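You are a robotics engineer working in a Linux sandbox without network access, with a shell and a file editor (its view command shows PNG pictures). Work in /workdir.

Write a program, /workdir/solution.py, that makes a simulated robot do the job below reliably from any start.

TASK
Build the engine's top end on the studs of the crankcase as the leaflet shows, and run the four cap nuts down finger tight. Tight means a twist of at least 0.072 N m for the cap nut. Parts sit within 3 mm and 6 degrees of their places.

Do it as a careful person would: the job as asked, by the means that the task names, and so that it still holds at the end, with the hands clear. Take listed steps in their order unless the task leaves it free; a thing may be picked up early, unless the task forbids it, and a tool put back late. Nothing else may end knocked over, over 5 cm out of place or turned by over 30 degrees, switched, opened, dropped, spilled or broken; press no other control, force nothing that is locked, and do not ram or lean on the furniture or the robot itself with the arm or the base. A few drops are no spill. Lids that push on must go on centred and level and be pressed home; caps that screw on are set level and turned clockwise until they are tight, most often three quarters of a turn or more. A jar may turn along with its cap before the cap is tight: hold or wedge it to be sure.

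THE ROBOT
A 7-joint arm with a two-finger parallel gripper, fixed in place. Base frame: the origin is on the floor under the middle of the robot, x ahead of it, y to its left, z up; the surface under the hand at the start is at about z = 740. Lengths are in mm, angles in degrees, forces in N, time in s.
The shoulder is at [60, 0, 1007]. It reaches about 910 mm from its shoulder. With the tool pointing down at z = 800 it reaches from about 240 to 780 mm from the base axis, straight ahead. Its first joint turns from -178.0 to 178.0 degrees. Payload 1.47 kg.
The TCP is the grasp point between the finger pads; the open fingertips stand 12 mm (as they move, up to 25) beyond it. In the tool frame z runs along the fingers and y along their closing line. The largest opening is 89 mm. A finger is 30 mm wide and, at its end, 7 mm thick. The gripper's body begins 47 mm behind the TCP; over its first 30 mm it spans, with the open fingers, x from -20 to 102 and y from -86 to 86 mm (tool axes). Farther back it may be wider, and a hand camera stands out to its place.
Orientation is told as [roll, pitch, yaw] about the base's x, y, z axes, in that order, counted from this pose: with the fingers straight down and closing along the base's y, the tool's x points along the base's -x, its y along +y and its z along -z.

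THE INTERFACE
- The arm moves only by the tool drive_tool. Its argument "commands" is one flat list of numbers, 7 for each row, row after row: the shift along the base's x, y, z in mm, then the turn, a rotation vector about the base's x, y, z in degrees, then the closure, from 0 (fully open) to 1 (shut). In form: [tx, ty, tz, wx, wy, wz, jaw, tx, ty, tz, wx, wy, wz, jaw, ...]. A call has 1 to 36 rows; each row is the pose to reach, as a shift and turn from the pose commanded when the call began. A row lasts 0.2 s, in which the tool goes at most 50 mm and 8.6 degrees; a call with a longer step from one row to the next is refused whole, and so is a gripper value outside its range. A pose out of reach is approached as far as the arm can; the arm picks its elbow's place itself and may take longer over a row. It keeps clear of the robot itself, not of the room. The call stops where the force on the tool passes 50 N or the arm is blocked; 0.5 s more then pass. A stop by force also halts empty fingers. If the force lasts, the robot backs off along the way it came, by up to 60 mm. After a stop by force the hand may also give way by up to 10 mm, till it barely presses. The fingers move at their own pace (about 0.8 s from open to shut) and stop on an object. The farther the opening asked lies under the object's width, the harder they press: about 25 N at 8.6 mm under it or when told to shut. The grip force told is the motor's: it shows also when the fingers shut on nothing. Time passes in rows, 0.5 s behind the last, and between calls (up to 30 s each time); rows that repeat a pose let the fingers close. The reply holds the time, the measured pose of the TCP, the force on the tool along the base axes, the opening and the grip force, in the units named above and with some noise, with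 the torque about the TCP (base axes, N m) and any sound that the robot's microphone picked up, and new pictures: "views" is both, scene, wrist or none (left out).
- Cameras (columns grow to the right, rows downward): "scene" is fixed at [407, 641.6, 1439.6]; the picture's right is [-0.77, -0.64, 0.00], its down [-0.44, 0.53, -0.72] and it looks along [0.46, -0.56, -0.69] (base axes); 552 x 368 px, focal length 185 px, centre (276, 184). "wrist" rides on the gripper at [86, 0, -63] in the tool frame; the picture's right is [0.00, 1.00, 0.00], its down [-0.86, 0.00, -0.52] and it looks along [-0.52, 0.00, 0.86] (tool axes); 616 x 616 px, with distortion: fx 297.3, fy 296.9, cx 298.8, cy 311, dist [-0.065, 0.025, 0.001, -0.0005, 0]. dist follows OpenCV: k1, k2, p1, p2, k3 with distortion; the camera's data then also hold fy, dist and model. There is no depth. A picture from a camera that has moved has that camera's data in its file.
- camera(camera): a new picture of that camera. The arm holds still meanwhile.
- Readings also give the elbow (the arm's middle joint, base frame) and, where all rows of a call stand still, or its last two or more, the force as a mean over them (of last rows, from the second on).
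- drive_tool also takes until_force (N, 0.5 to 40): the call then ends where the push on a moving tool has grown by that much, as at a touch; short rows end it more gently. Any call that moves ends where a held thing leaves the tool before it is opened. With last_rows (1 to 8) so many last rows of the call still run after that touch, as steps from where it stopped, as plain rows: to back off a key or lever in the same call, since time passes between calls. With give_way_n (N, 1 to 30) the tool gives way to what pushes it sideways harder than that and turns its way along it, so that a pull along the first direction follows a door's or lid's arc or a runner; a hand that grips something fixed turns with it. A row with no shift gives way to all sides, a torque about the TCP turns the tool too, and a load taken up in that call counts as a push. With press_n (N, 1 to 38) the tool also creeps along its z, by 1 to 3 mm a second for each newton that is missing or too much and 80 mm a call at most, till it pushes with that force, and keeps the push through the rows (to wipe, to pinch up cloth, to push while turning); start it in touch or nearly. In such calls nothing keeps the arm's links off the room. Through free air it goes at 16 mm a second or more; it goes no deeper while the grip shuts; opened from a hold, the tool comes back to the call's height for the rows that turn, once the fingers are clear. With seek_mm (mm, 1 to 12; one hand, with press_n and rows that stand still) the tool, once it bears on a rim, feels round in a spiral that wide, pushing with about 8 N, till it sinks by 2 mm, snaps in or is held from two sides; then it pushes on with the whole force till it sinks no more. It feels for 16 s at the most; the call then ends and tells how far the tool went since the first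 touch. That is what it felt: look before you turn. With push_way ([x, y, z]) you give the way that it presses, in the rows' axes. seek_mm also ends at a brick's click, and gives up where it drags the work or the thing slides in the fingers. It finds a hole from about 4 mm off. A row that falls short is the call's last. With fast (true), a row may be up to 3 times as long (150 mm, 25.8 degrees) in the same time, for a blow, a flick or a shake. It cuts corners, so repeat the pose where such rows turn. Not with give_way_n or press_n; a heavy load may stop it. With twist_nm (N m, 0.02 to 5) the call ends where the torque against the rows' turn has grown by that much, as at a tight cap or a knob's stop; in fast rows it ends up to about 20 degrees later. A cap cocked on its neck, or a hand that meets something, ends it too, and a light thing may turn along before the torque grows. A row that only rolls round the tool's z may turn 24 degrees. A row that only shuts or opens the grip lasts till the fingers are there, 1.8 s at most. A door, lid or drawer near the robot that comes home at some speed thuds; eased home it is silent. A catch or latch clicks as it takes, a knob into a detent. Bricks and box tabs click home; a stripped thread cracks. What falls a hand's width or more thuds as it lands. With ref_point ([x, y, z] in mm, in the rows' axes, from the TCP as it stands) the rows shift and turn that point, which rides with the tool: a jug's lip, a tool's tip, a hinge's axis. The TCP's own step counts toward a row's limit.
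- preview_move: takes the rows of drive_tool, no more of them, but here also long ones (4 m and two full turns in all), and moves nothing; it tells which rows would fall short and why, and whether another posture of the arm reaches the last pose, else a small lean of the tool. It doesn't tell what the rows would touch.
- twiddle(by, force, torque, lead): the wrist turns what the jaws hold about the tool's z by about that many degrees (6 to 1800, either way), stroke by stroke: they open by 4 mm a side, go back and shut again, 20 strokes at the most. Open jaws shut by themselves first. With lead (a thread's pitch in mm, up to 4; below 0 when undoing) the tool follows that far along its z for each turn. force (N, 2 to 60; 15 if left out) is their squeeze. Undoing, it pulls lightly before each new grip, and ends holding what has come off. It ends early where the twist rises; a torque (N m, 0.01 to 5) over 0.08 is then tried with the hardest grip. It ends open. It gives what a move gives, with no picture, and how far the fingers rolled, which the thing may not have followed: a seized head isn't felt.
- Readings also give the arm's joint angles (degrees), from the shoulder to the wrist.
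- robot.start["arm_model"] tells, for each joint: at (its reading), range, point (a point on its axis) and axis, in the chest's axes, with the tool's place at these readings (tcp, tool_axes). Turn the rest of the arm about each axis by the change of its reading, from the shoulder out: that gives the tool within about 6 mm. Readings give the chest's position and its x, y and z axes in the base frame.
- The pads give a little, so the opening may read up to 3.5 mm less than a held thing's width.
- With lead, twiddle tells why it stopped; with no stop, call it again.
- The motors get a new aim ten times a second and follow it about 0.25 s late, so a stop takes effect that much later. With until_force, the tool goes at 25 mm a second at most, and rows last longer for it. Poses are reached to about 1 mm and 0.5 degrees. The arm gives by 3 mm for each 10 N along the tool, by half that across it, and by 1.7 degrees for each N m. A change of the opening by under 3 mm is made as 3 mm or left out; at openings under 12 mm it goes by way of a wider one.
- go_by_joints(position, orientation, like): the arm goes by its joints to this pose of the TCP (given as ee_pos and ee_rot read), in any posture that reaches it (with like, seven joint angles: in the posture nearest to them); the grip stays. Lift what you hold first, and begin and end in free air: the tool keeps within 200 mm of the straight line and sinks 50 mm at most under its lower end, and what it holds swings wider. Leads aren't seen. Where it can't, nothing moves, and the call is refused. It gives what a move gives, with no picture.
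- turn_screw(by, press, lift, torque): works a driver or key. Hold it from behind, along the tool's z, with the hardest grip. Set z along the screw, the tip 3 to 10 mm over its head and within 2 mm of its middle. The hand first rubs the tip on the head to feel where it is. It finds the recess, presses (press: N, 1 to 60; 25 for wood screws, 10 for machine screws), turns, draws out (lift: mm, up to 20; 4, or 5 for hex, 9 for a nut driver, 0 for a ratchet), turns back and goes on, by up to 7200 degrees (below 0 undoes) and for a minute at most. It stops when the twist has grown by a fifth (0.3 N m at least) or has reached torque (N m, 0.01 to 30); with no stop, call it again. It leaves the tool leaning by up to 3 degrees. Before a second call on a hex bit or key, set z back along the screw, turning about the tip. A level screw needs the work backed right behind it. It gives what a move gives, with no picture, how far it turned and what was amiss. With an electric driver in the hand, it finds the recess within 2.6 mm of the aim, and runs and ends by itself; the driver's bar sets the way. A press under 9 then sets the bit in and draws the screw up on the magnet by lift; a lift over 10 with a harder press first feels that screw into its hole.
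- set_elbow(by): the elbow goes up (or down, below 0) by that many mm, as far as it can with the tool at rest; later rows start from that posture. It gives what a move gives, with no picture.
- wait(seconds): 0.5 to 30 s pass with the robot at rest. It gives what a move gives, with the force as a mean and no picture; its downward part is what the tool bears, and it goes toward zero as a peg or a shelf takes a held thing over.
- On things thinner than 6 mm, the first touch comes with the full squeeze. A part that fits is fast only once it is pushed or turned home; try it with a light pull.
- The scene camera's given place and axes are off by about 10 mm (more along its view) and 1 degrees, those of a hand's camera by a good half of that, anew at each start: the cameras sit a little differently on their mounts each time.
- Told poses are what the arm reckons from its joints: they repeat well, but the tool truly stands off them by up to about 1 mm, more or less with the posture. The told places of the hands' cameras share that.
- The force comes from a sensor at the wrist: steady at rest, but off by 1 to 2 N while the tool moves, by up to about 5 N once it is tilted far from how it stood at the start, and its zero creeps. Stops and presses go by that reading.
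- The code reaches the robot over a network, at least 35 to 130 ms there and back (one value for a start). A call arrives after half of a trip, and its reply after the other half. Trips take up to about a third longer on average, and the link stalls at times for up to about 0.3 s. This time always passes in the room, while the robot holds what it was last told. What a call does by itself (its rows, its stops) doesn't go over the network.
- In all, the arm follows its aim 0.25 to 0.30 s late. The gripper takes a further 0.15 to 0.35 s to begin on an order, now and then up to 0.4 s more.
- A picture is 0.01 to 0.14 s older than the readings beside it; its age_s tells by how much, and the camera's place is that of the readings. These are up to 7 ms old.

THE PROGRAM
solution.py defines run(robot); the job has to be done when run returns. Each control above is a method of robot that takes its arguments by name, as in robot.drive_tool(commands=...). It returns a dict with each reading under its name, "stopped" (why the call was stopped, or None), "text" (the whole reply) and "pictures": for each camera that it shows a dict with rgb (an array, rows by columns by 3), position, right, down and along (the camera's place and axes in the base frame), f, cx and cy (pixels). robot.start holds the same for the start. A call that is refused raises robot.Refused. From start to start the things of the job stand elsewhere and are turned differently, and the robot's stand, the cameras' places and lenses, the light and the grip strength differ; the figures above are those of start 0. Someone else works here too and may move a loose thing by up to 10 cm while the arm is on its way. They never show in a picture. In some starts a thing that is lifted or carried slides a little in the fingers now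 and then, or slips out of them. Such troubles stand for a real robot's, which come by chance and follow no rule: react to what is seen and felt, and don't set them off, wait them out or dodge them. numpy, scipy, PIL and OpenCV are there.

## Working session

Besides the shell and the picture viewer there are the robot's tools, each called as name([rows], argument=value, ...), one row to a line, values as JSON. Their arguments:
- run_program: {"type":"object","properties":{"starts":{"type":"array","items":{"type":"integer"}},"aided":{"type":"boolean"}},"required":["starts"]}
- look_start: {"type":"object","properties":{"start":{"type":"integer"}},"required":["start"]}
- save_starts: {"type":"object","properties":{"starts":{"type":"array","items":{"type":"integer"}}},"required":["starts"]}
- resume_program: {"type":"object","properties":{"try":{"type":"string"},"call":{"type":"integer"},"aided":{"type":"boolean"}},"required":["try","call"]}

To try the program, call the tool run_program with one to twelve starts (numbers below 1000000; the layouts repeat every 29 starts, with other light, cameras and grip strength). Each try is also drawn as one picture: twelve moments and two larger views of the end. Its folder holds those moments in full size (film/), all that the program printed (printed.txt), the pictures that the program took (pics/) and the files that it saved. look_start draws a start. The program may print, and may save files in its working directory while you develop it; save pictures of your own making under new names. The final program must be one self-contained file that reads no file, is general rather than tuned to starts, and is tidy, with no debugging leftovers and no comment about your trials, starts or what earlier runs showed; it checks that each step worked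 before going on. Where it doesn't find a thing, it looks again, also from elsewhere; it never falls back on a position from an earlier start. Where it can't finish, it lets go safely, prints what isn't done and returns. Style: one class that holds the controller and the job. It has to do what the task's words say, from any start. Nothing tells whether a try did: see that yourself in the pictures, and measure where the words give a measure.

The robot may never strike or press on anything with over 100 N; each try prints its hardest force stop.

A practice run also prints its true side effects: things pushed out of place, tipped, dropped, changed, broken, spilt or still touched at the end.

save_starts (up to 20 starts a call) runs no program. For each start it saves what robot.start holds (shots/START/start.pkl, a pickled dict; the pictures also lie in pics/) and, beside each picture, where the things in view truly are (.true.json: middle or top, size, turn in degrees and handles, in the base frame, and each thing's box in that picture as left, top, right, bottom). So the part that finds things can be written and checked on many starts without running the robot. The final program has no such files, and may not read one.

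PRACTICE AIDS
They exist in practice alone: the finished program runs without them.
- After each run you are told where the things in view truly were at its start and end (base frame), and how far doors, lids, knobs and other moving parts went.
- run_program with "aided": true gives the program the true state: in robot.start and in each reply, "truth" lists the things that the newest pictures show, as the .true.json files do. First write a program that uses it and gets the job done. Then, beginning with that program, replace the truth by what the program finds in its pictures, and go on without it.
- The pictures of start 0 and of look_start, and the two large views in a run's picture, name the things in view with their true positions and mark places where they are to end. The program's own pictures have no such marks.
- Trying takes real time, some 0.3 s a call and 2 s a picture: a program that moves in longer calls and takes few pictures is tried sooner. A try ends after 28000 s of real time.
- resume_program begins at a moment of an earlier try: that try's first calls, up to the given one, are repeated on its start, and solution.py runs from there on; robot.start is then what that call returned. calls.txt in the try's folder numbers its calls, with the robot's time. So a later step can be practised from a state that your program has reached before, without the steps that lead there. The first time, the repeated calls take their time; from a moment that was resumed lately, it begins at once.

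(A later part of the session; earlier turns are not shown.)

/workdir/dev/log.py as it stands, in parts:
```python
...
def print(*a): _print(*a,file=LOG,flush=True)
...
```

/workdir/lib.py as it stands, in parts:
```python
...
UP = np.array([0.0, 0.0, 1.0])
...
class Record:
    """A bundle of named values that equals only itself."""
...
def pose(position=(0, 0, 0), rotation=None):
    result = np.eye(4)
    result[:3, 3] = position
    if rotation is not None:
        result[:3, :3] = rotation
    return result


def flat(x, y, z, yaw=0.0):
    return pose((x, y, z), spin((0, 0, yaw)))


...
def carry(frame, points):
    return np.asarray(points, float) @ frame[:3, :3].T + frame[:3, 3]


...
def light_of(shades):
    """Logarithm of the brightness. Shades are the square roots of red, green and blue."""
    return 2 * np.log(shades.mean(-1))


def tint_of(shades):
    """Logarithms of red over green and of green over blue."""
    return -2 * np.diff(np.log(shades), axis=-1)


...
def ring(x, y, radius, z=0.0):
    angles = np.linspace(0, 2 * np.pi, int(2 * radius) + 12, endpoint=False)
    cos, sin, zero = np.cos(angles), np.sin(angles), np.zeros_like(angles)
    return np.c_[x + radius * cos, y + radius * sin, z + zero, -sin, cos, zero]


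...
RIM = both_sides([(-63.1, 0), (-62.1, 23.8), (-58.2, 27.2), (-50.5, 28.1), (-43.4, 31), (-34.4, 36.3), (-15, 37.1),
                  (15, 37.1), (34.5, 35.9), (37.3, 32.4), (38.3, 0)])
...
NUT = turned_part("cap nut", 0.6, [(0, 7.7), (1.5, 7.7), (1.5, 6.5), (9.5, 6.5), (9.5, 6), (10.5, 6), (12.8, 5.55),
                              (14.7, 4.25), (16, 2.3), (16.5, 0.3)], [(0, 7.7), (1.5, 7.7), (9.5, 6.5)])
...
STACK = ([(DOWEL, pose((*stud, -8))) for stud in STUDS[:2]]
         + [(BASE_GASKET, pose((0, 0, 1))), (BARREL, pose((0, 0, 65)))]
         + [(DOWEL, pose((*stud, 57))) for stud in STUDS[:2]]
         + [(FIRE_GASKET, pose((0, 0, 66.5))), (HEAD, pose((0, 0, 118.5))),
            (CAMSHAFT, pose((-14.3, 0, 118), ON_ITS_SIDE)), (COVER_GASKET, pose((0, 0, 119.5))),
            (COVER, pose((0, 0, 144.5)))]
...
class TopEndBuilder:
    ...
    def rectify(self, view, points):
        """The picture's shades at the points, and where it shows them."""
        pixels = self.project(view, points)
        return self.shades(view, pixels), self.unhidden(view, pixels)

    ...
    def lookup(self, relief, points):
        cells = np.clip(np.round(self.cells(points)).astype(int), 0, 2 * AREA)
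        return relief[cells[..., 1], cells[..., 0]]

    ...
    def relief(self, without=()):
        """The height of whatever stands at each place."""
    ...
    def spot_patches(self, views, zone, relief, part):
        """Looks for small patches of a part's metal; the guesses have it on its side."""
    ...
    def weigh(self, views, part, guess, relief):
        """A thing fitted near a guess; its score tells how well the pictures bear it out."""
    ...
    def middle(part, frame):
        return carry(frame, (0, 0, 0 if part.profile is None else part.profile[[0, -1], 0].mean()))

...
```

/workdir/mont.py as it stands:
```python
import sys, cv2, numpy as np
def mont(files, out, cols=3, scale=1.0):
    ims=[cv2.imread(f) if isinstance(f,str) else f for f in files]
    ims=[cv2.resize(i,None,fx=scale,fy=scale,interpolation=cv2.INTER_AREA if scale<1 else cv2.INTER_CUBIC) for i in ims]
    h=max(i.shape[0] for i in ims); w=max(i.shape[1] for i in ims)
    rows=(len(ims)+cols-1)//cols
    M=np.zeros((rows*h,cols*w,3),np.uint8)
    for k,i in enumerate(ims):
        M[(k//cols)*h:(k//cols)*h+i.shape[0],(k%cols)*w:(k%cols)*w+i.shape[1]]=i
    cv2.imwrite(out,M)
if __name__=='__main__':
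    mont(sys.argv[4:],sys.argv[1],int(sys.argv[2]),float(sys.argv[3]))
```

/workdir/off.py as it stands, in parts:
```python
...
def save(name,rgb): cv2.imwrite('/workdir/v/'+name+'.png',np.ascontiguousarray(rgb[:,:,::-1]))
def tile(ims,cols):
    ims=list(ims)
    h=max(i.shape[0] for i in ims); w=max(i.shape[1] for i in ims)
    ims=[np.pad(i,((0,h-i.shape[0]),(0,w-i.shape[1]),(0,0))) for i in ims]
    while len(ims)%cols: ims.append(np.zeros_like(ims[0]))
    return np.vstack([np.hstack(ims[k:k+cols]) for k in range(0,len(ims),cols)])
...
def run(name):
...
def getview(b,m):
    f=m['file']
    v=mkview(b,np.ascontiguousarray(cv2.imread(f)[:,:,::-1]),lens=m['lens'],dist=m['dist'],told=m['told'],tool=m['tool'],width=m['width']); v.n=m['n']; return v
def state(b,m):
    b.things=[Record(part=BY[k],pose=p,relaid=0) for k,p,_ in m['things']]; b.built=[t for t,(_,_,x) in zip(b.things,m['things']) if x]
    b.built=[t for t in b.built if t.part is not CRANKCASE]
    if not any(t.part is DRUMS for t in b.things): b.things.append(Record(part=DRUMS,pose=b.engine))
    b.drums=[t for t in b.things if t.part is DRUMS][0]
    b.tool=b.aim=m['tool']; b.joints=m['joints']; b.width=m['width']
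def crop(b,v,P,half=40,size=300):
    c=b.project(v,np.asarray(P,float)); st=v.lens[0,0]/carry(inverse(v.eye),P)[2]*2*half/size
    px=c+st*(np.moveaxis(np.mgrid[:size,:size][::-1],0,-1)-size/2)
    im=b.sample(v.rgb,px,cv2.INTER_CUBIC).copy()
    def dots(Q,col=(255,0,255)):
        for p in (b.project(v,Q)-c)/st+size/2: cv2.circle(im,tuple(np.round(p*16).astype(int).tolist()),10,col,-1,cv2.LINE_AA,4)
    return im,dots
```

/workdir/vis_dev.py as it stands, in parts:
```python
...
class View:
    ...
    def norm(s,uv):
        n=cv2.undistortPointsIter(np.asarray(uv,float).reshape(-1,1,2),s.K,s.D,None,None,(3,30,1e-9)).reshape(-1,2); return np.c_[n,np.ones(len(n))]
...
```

View /workdir/v/g2.png

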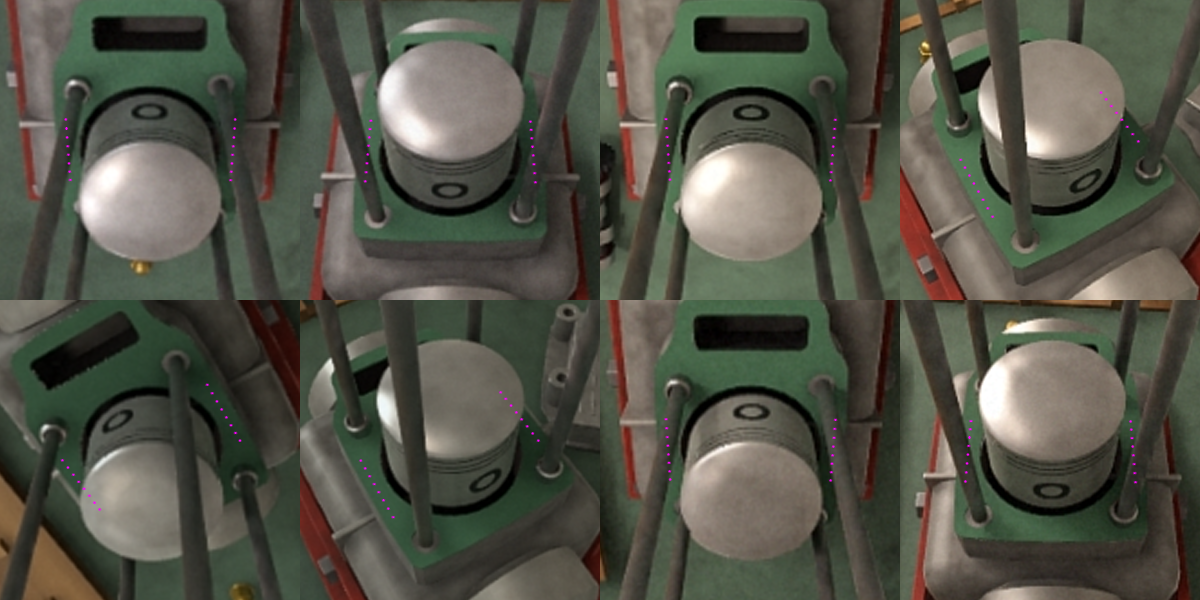

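```bash
cd /workdir; cat > /tmp/g1.py <<'E'
import sys; sys.path.insert(0,'/workdir')
from off import *
R=np.vstack(RIM); c=np.array([-12.4,0,0]); SP=c+(R[:,:3]-c)*(0.94,0.91,1)
for name in sys.argv[1:]:
    try: b=run(name)
    except Exception as e: print(name,e); continue
    out={}
    for m in b.M:
        if m['tag']!='sits' or 'file' not in m: continue
        nb=sum(x for k,_,x in m['things'] if k!='crankcase')
        k={1:(2,'bare'),2:(2,'with'),5:(6,'bare'),6:(6,'with'),8:(9,'bare'),9:(9,'with')}.get(nb)
        if not k: continue
        out.setdefault(k,[]).append(m)
    s=name[-4:]
    for k,M in sorted(out.items()):
        part,seat=STACK[k[0]]; seat=b.engine@seat; V=[getview(b,m) for m in M[-2:]]
        spots=carry(seat,SP)
        S=np.vstack([sh[seen] for sh,seen in (b.rectify(v,spots) for v in V)])
        t=np.median(tint_of(S),0); sh=np.mean(np.linalg.norm(tint_of(S)-part.tint,axis=1)<0.2)
        s+=' | %d%s %.2f %.2f L%.2f'%(k[0],k[1][0],np.linalg.norm(t-part.tint),sh,np.median(light_of(S)))
    print(s)
E
ls -d runs/04[012]* | xargs -n1 basename | xargs -P2 -n4 python3 /tmp/g1.py
```

```text
rt69 | 2b 0.48 0.00 L4.90
rt70 | 2b 0.48 0.00 L4.74 | 2w 0.08 0.60 L4.28 | 6b 0.03 1.00 L4.69 | 6w 0.00 1.00 L3.84 | 9b 0.93 0.00 L4.74 | 9w 0.04 0.77 L4.37
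rt71 | 2b 0.50 0.00 L5.06 | 2w 0.10 0.64 L4.57 | 6b 0.06 1.00 L5.13 | 6w 0.01 1.00 L4.14 | 9b 0.91 0.00 L5.16 | 9w 0.06 0.81 L4.69
rt73 | 2b 0.50 0.00 L4.97 | 2w 0.03 0.65 L4.51 | 6b 0.06 1.00 L5.16
rt59 | 2b 0.49 0.00 L4.88 | 2w 0.04 0.68 L4.48 | 6b 0.07 1.00 L4.96 | 6w 0.00 1.00 L4.07 | 9b 0.90 0.00 L5.05 | 9w 0.11 0.72 L4.54
rt64 | 2b 0.49 0.00 L4.85 | 2w 0.04 0.66 L4.57 | 6b 0.01 1.00 L5.16 | 6w 0.01 1.00 L4.00 | 9b 0.91 0.00 L4.98 | 9w 0.02 0.80 L4.51
rt65 | 2b 0.48 0.00 L5.05 | 2w 0.07 0.66 L4.42 | 6b 0.04 1.00 L5.15 | 6w 0.01 1.00 L3.96 | 9b 0.92 0.00 L5.18 | 9w 0.02 0.84 L4.52
rt67 | 2b 0.49 0.00 L4.89 | 2w 0.06 0.67 L4.48 | 6b 0.05 1.00 L4.97 | 6w 0.01 1.00 L4.06 | 9b 0.90 0.00 L5.13 | 9w 0.05 0.87 L4.59
rt74 | 2b 0.48 0.00 L4.95 | 2w 0.07 0.65 L4.39 | 6b 0.04 1.00 L4.97 | 6w 0.02 1.00 L3.96 | 9b 0.93 0.00 L5.15 | 9w 0.02 0.82 L4.54
rt76 | 2b 0.49 0.00 L4.89 | 2w 0.05 0.65 L4.50
rt77 | 2b 0.50 0.00 L4.93 | 2w 0.05 0.64 L4.61
t102 | 2b 0.49 0.00 L5.03 | 2w 0.07 0.66 L4.43 | 6b 0.05 1.00 L4.93 | 6w 0.01 1.00 L4.01 | 9b 0.92 0.00 L5.08 | 9w 0.09 0.72 L4.59
t105 | 2b 0.49 0.00 L4.91 | 2w 0.06 0.61 L4.49 | 6b 0.04 1.00 L4.92 | 6w 0.01 1.00 L4.01 | 9b 0.92 0.00 L5.09 | 9w 0.02 0.78 L4.55
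t106 | 2b 0.48 0.00 L4.87 | 2w 0.04 0.65 L4.49
rt87 | 2b 0.50 0.00 L4.96 | 2w 0.04 0.64 L4.62 | 6b 0.06 1.00 L4.97 | 6w 0.01 1.00 L4.14 | 9b 0.90 0.00 L5.10 | 9w 0.08 0.79 L4.66
rt88 | 2b 0.50 0.00 L4.97 | 2w 0.03 0.65 L4.46 | 6b 0.04 1.00 L4.96 | 6w 0.01 1.00 L4.01 | 9b 0.91 0.00 L5.19 | 9w 0.04 0.77 L4.43
rt95 | 2b 0.49 0.00 L4.80 | 2w 0.04 0.65 L4.43 | 6b 0.05 1.00 L4.99 | 6w 0.02 1.00 L3.96 | 9b 0.92 0.00 L5.04 | 9w 0.03 0.83 L4.51
rt98 | 2b 0.49 0.00 L4.89 | 2w 0.08 0.64 L4.59 | 6b 0.04 1.00 L4.86 | 6w 0.02 1.00 L4.16 | 9b 0.94 0.00 L4.95 | 9w 0.05 0.78 L4.49
rt89 | 2b 0.49 0.00 L5.15 | 2w 0.09 0.64 L4.93 | 6b 0.06 1.00 L5.29 | 6w 0.05 1.00 L4.34 | 9b 0.92 0.00 L5.37 | 9w 0.06 0.67 L4.87
rt90 | 2b 0.50 0.00 L4.83 | 2w 0.48 0.18 L4.68
rt91 | 2b 0.49 0.00 L4.92 | 2w 0.05 0.65 L4.53 | 6b 0.07 1.00 L5.07 | 6w 0.00 1.00 L4.10 | 9b 0.90 0.00 L5.18 | 9w 0.08 0.82 L4.63
rt92 | 2b 0.50 0.00 L4.89 | 2w 0.09 0.64 L4.52 | 6b 0.05 1.00 L5.03 | 6w 0.01 1.00 L4.08 | 9b 0.91 0.00 L5.15 | 9w 0.11 0.70 L4.61
```

```bash
cd /workdir; grep -n "examined None" runs/04[12]*/log.txt | head -20; grep -n -A30 "== cap nut" runs/042_start98/log.txt | cut -c1-200 | head -70
```

```text
runs/041_start59/log.txt:194:2580   examined None true-est [  0.  -53.8   0.2] tilt 0/0
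runs/041_start59/log.txt:207:2758   examined None true-est [  0.  -53.8   0.2] tilt 0/0
runs/041_start67/log.txt:15: 207   examined None true-est [128.7 -41.6 -92. ] tilt 0/0
runs/041_start69/log.txt:10: 155   examined None true-est [ 19.1 103.4 -92. ] tilt 0/0
runs/042_start98/log.txt:190:2206   examined None true-est [ 0.5 54.3  0.2] tilt 0/0
runs/042_start98/log.txt:229:2797   examined None true-est [  1.3 -53.3   0.2] tilt 0/0
130:1356 == cap nut #697 real 1434
131-1370   locate cap nut [207, 40, 0] r540 moved 1.1 true-est [ 1.7  0.7 -0.2] tilt 0/0
132-1370   take cap nut lean -0 roll 0 open 26 cost 0.0 seat 
133-1384   confirm 0.95 [-1.  -0.5  0. ] true-est [ 1.7  0.7 -0.2] tilt 0/0
134-1395   held w13.1
135-1401   inspect [0. 0. 0.] [0. 0. 0.] true-est [-0.3 -0.3  0.4] tilt 0/0
136-      #729 twidd z1016.8 F[0.1, -0.3, -0.7] w19.2 None {'fingers rolled': 720.0, 'strokes': 6}
137-      #731 twidd z1014.9 F[0.2, -0.2, -0.4] w19.2 None {'fingers rolled': 720.0, 'strokes': 6}
138-      #734 twidd z1011.8 F[-0.3, -0.2, -0.6] w19.2 None {'fingers rolled': 720.0, 'strokes': 6}
139-      #736 twidd z1011.6 F[-0.3, -0.3, -0.4] w19.2 the twist at the wrist rose to the torque asked for {'fingers rolled': 1.0, 'strokes': 2}
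140-1574   tight at -1.3
141-1586   fitted 0.86 [-0.5 -0.2  0. ] tilt 0.0
142-1586   examined True true-est [0.5 0.3 0.2] tilt 0/0
143:1586 == cap nut #745 real 1734
144-1607   locate cap nut [-248, -166, 1] r342 moved 1.2 true-est [-0.1  0.5 -1.5] tilt 0/0
145-1607   take cap nut lean 24 roll 0 open 26 cost 10.3 PARK 
146-1620   confirm 0.56 [ 2.  -2.5 -2.8] true-est [-0.1  0.5 -1.5] tilt 0/0
147-1630   held w13.7
148-      #774 drive z772.7 F[-0.4, -0.4, 0.1] w12.0 stopped in row 6: the force on the tool changed by as much as was asked; the commanded pose now lies on the row's line, as far along as the tool go
149-1657   parked cap nut [196, -116, 0] r401
150-1665   locate cap nut [195, -116, 0] r400 moved 0.7 true-est [ 0.7  0.  -0.2] tilt 0/0
151-1665   take cap nut lean -0 roll 0 open 26 cost 0.1 seat 
152-1681   confirm 0.95 [-1.8 -0.2  0. ] true-est [ 0.7  0.  -0.2] tilt 0/0
153-1692   held w12.0
154-1698   inspect [0. 0. 0.] [0. 0. 0.] true-est [0.5 1.  2. ] tilt 0/0
155-      #812 drive z1018.0 F[-0.5, -0.8, 0.2] w12.0 stopped in row 12: the force on the tool changed by as much as was asked; the commanded pose now lies on the row's line, as far along as the tool 
156-      #813 twidd z1015.7 F[0.1, -0.2, -0.1] w19.2 None {'fingers rolled': 720.0, 'strokes': 6}
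157-      #815 twidd z1013.4 F[0.1, -0.2, -0.2] w19.2 None {'fingers rolled': 720.0, 'strokes': 6}
158-      #819 twidd z1011.6 F[-0.5, -0.1, -0.4] w19.6 the twist at the wrist rose to the torque asked for {'fingers rolled': 680.0, 'strokes': 7}
159-1867   tight at -1.3
160-1879   fitted 0.83 [-0.4  0.   1. ] tilt 0.0
161-1879   examined True true-est [1.3 0.7 0.2] tilt 0/0
162:1879 == cap nut #828 real 2126
163-1899   locate cap nut [42, -95, 1] r354 moved 10.3 true-est [ 0.3  0.8 -1. ] tilt 0/0
164-1899   take cap nut lean 30 roll 0 open 26 cost 12.3 PARK 
165-1914   swing refused
166-1922   confirm 0.65 [ 6.  -2.  -2.2] true-est [ 0.3  0.8 -1. ] tilt 0/0
167-the cap nut has been moved; trying again
168-1991 stock bk0.97 rk0.71 ct0.77
169-2016   locate cap nut [42, -95, 1] r353 moved 1.2 true-est [ 0.5  1.2 -1. ] tilt 0/0
170-2016   take cap nut lean -40 roll 0 open 20 cost 14.5 PARK 
171-2027   swing refused
172-2037   confirm 0.81 [ 0.8 -0.8 -0.8] true-est [ 0.5  1.2 -1. ] tilt 0/0
173-2044   held w12.3
174-there is no clear way for the arm; trying again
175-there is no clear way for the arm; trying again
176-there is no clear way for the arm; trying again
177-there is no clear way for the arm; trying again
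178-      #915 drive z908.4 F[-0.5, -0.4, -1.0] w0.0 stopped in row 5: the held thing left the tool; the commanded pose is now the measured one {"joints allow a turn about the tool's z of": [240.0, -2
179-2083   swing refused
180-2109 stock bk0.87 rk0.80 ct0.73
181-the cap nut has left the fingers; trying again
182-2174 stock bk0.98 rk0.80 ct0.71
183-2190   fitted 0.00 [  9.3 -21.8   0. ] tilt 0.0
184-2194   fitted 0.00 [0. 0. 0.] tilt 0.0
185-2194   fitted 0.00 [  9.3 -21.8   0. ] tilt 0.0
186-2204   fitted 0.00 [0. 0. 0.] tilt 0.0
187-2204   fitted 0.00 [0. 0. 0.] tilt 0.0
188-2206   fitted 0.00 [0. 0. 0.] tilt 0.0
189-2206   fitted 0.00 [0. 0. 0.] tilt 0.0
190-2206   examined None true-est [ 0.5 54.3  0.2] tilt 0/0
191-2228   locate cap nut [110, -99, 1] r372 moved 9.9 true-est [ 0.9  0.4 -1.5] tilt 0/0
192-2228   take cap nut lean -0 roll 0 open 20 cost 10.5 PARK 
--
209:2485 == cap nut #1056 real 2612
210-no cap nut is in sight; trying again
211-2522   swing refused
212-2545 stock bk0.91 rk0.79
213-no cap nut is in sight; trying again
214-2612 stock bk0.97 rk0.82
```

```bash
cd /workdir; cat > /tmp/n1.py <<'E'
import sys; sys.path.insert(0,'/workdir')
from off import *
ims=[]
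b=run('042_start98')
for m in b.M:
    if m['tag'] in('locate','confirm') and m['info'][0]=='cap nut' and 828<m['n']<915:
        v=getview(b,m); P=b.middle(NUT,m['info'][1]); im,d=crop(b,v,P,25,300); d(carry(m['info'][1],NUT.lines[:,:3])); ims.append(im)
        T=[t for t in m['truth'] if t['name']=='cap nut']; t=min(T,key=lambda t:np.linalg.norm(t['centre']-P))
        print(m['n'],m['tag'],m['info'][1][2,2],t['centre'],t.get('tilt'),P)
save('n1',tile(ims,4))
E
python3 /tmp/n1.py
```

```text
832 locate -0.13917310096006535 [244.0, -303.0, 748.0] 0 [ 244.4  -302.67  746.75]
838 locate -0.13917310096006535 [244.0, -303.0, 748.0] 0 [ 244.4  -302.67  746.75]
849 confirm 1.0 [244.0, -303.0, 748.0] 0 [ 243.65 -302.17  749.  ]
885 locate 1.0 [244.0, -303.0, 748.0] 0 [ 244.48 -301.25  748.5 ]
891 locate 1.0 [244.0, -303.0, 748.0] 0 [ 244.48 -301.25  748.5 ]
903 confirm 1.0 [244.0, -303.0, 748.0] 0 [ 243.48 -301.75  749.  ]
```

View /workdir/v/n1.png

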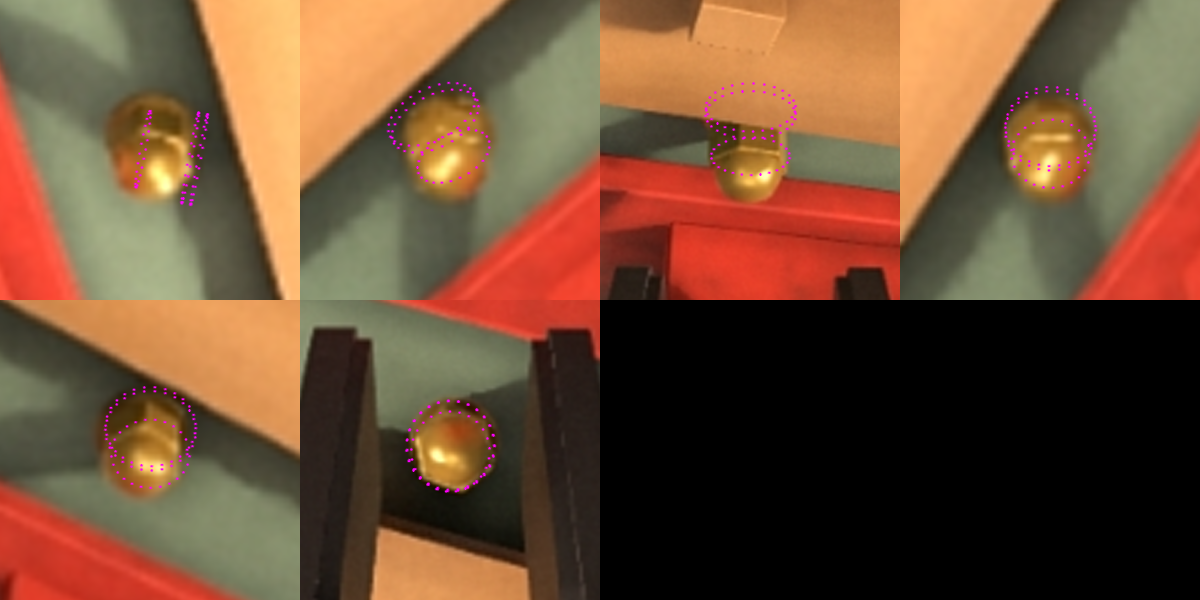

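```bash
cd /workdir; sed -n 191,208p runs/042_start98/log.txt | cut -c1-170; cat > /tmp/n1.py <<'E'
import sys; sys.path.insert(0,'/workdir')
from off import *
ims=[]
b=run('042_start98')
for m in b.M:
    if m['tag'] in('locate','confirm') and m['info'][0]=='cap nut' and 960<m['n']<1060:
        v=getview(b,m); P=b.middle(NUT,m['info'][1]); im,d=crop(b,v,P,25,300); d(carry(m['info'][1],NUT.lines[:,:3])); ims.append(im)
        T=[t for t in m['truth'] if t['name']=='cap nut']; t=min(T,key=lambda t:np.linalg.norm(t['centre']-P))
        print(m['n'],m['tag'],m['info'][1][2,2],t['centre'],t.get('tilt'),P)
save('n1',tile(ims,4))
E
python3 /tmp/n1.py
```

```text
2228   locate cap nut [110, -99, 1] r372 moved 9.9 true-est [ 0.9  0.4 -1.5] tilt 0/0
2228   take cap nut lean -0 roll 0 open 20 cost 10.5 PARK 
2240   confirm 0.75 [ 2.2 -0.5 -3. ] true-est [ 0.9  0.4 -1.5] tilt 0/0
2249   held w12.0
2264   parked cap nut [196, -100, 0] r414
2271   locate cap nut [196, -99, 0] r414 moved 0.8 true-est [ 1.  -0.4 -0.5] tilt 0/0
2271   take cap nut lean -0 roll 0 open 26 cost 0.0 seat 
2284   confirm 0.95 [-1.2  0.2 -0.2] true-est [ 1.  -0.4 -0.5] tilt 0/0
2295   held w12.0
2300   inspect [0. 0. 0.] [0. 0. 0.] true-est [ 0.  -0.2 -0.3] tilt 0/0
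      #1037 drive z1019.4 F[0.0, -0.7, -0.3] w12.0 stopped in row 12: the force on the tool changed by as much as was asked; the commanded pose now lies on the row's line
      #1038 twidd z1016.7 F[-0.4, -0.4, -0.9] w19.2 None {'fingers rolled': 720.0, 'strokes': 6}
      #1041 twidd z1014.1 F[-0.1, -0.5, -0.8] w19.2 None {'fingers rolled': 720.0, 'strokes': 6}
      #1045 twidd z1012.8 F[-0.2, -0.6, -0.7] w19.2 None {'fingers rolled': 720.0, 'strokes': 6}
      #1047 twidd z1012.6 F[0.0, -0.5, -0.5] w19.2 the twist at the wrist rose to the torque asked for {'fingers rolled': 10.0, 'strokes': 2}
2472   tight at -0.3
2485   fitted 0.84 [-0.2 -0.2  0. ] tilt 0.0
2485   examined True true-est [ 1.1 -0.1  0.2] tilt 0/0
980 locate -0.13917310096006535 [192.0, -348.0, 748.0] 0 [ 192.57 -347.59  746.5 ]
986 locate -0.13917310096006535 [192.0, -348.0, 748.0] 0 [ 192.57 -347.59  746.5 ]
994 confirm 1.0 [192.0, -348.0, 748.0] 0 [ 192.32 -347.09  749.5 ]
1013 locate 1.0 [131.0, -408.0, 748.0] 0 [ 131.26 -407.32  748.25]
1015 locate 1.0 [131.0, -408.0, 748.0] 0 [ 131.26 -407.32  748.25]
1022 confirm 1.0 [131.0, -408.0, 748.0] 0 [ 132.01 -407.57  748.5 ]
```

View /workdir/v/n1.png

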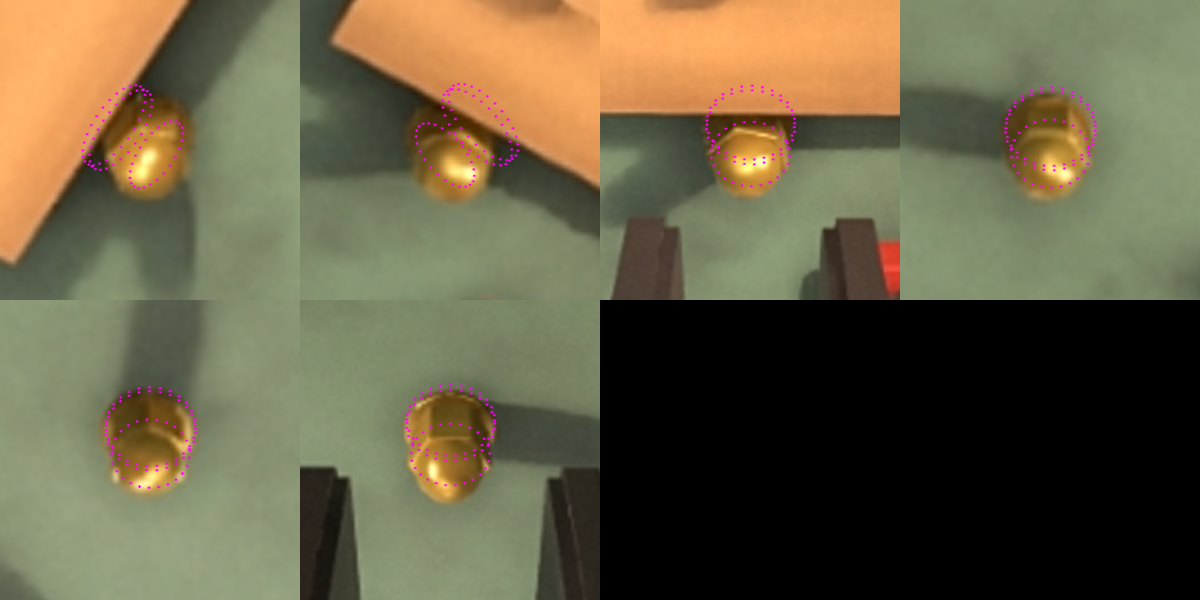

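```bash
cd /workdir; grep -h "locate cap nut" runs/*/log.txt | grep -o "tilt .*" | sort | uniq -c | sort -rn | head -20; grep -n "nut" runs/042_start98/log.txt | head -12 | cut -c1-170; grep -l "locate cap nut.*tilt 1[678]" runs/*/log.txt
```

```text
    154 tilt 0/0
     27 tilt 100/98
      7 tilt 101/98
      3 tilt 180/180
      3 tilt 0/98
      2 tilt 0/180
      1 tilt 95/98
      1 tilt 9/0
      1 tilt 32/0
      1 tilt 148/98
      1 tilt 148/180
      1 tilt 110/98
72: 837   locate cap nut [-297, -56, 20] r460 moved 4.6 true-est [ 1.9  1.5 10.7] tilt 0/180
73: 837   take cap nut lean -0 roll 0 open 28 cost 17.5 PARK 
77:the cap nut has left the fingers; trying again
108:1166   locate cap nut [-265, 39, 14] r527 moved 0.8 true-est [ 1.  -0.2 -0.7] tilt 0/0
109:1166   take cap nut lean -0 roll 0 open 26 cost 7.0 PARK 
112:1212   parked cap nut [208, 40, 0] r540
130:1356 == cap nut #697 real 1434
131:1370   locate cap nut [207, 40, 0] r540 moved 1.1 true-est [ 1.7  0.7 -0.2] tilt 0/0
132:1370   take cap nut lean -0 roll 0 open 26 cost 0.0 seat 
143:1586 == cap nut #745 real 1734
144:1607   locate cap nut [-248, -166, 1] r342 moved 1.2 true-est [-0.1  0.5 -1.5] tilt 0/0
145:1607   take cap nut lean 24 roll 0 open 26 cost 10.3 PARK 
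runs/033_start1/log.txt
runs/041_start59/log.txt
runs/042_start88/log.txt
```

```bash
cd /workdir; sed -n 66,80p runs/042_start98/log.txt | cut -c1-170; cat > /tmp/n1.py <<'E'
import sys; sys.path.insert(0,'/workdir')
from off import *
ims=[]
b=run('042_start98'); V=[]
for m in b.M:
    if m['tag'] in('locate','confirm') and m['info'][0]=='cap nut' and m['n']<560:
        v=getview(b,m); P=b.middle(NUT,m['info'][1]); im,d=crop(b,v,P,35,300); d(carry(m['info'][1],NUT.lines[:,:3])); ims.append(im)
        T=[t for t in m['truth'] if t['name']=='cap nut']; t=min(T,key=lambda t:np.linalg.norm(t['centre']-P))
        print(m['n'],m['tag'],m['info'][1][2,2],t['centre'],t.get('tilt'),P,v.eye[:3,3]-P)
        if m['tag']=='locate': V.append(v); last=m; tc=np.array(t['centre'])
save('n1',tile(ims,4))
state(b,last); th=min((t for t in b.things if t.part is NUT),key=lambda t:np.linalg.norm(t.pose[:3,3]-tc)); rel=b.relief([th])
print(b.lookup(rel,tc+ring(0,0,4)[:,:3]))
zone=Record(frame=flat(*tc[:2],740),half=[41,41])
for pr,g in b.spot_patches(V[:2],zone,rel,NUT):
    t=b.weigh(V[:2],NUT,g,rel); print(pr,b.middle(NUT,g)-tc,t.score,b.middle(NUT,t.pose)-tc,t.pose[2,2])
t=b.weigh(V[:2],NUT,pose(tc-8*UP),rel); print(t.score,b.middle(NUT,t.pose)-tc,t.pose[2,2])
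E
python3 /tmp/n1.py
```

```text
 789   inspect [0. 0. 0.] [0. 0. 0.] true-est [ 0.7  0.6 -0.8] tilt 2/0
 800   lowered to +0.1 [ 0.  -0.4 -0.4]
 821   fitted 0.95 [0. 0. 1.] tilt 0.0
 821   examined True true-est [1.3 0.7 0. ] tilt 1/0
 821 == fire ring gasket #401 real 968
 830   locate fire ring gasket [-239, -48, 14] r437 moved 0.2 true-est [-0.1  0.6 -0.7] tilt 0/0 yaw -0.5
 837   locate cap nut [-297, -56, 20] r460 moved 4.6 true-est [ 1.9  1.5 10.7] tilt 0/180
 837   take cap nut lean -0 roll 0 open 28 cost 17.5 PARK 
 854   confirm 0.78 [-4.8 -0.5  7.5] true-est [ 1.9  1.5 10.7] tilt 0/180
 863   held w13.7
      #431 drive z856.4 F[-1.2, 0.2, -0.2] w0.0 stopped in row 2: the held thing left the tool; the commanded pose is now the measured one {"joints allow a turn about the
the cap nut has left the fingers; trying again
 936 stock bk0.87 rk0.79 hd0.93 cr0.94 ft0.89 ct0.91 ct0.66 ct0.79 ct0.75 ct0.71
 968   locate fire ring gasket [-238, -47, 14] r437 moved 0.4 true-est [ 0.2  1.1 -0.4] tilt 0/0 yaw -0.7
 968   take fire ring gasket lean 39 roll 0 open 84 cost 2.9 seat 
409 locate 1.0 [511.0, -92.0, 762.0] 0 [510.77 -90.53 763.25] [ 93.12 -53.28 194.81]
411 locate 1.0 [511.0, -92.0, 762.0] 0 [510.77 -90.53 763.25] [-52.69 -93.36 194.63]
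419 confirm -1.0 [511.0, -92.0, 762.0] 0 [511.27 -89.53 751.25] [ 89.03 -23.76 118.15]
[754.49 754.49 754.49 754.49 754.49 754.49 754.49 754.49 754.49 754.49 754.49 740.   740.   740.   740.   740.   754.49 754.49 754.49 754.49]
0.4978425041121866 [ -1.   5. -15.] 0.7708988462669623 [ 0.5  2.5 -1. ] -0.13917310096006535
0.5443433582030286 [ 1.  1. -3.] 0.804866047074541 [-0.5   0.75  1.25] 1.0
0.5483270304772214 [ 1.    3.   -0.51] 0.8053570987200592 [-0.5   0.75  1.24] 1.0
0.8078540369623797 [-0.25  1.25  0.75] 1.0
```

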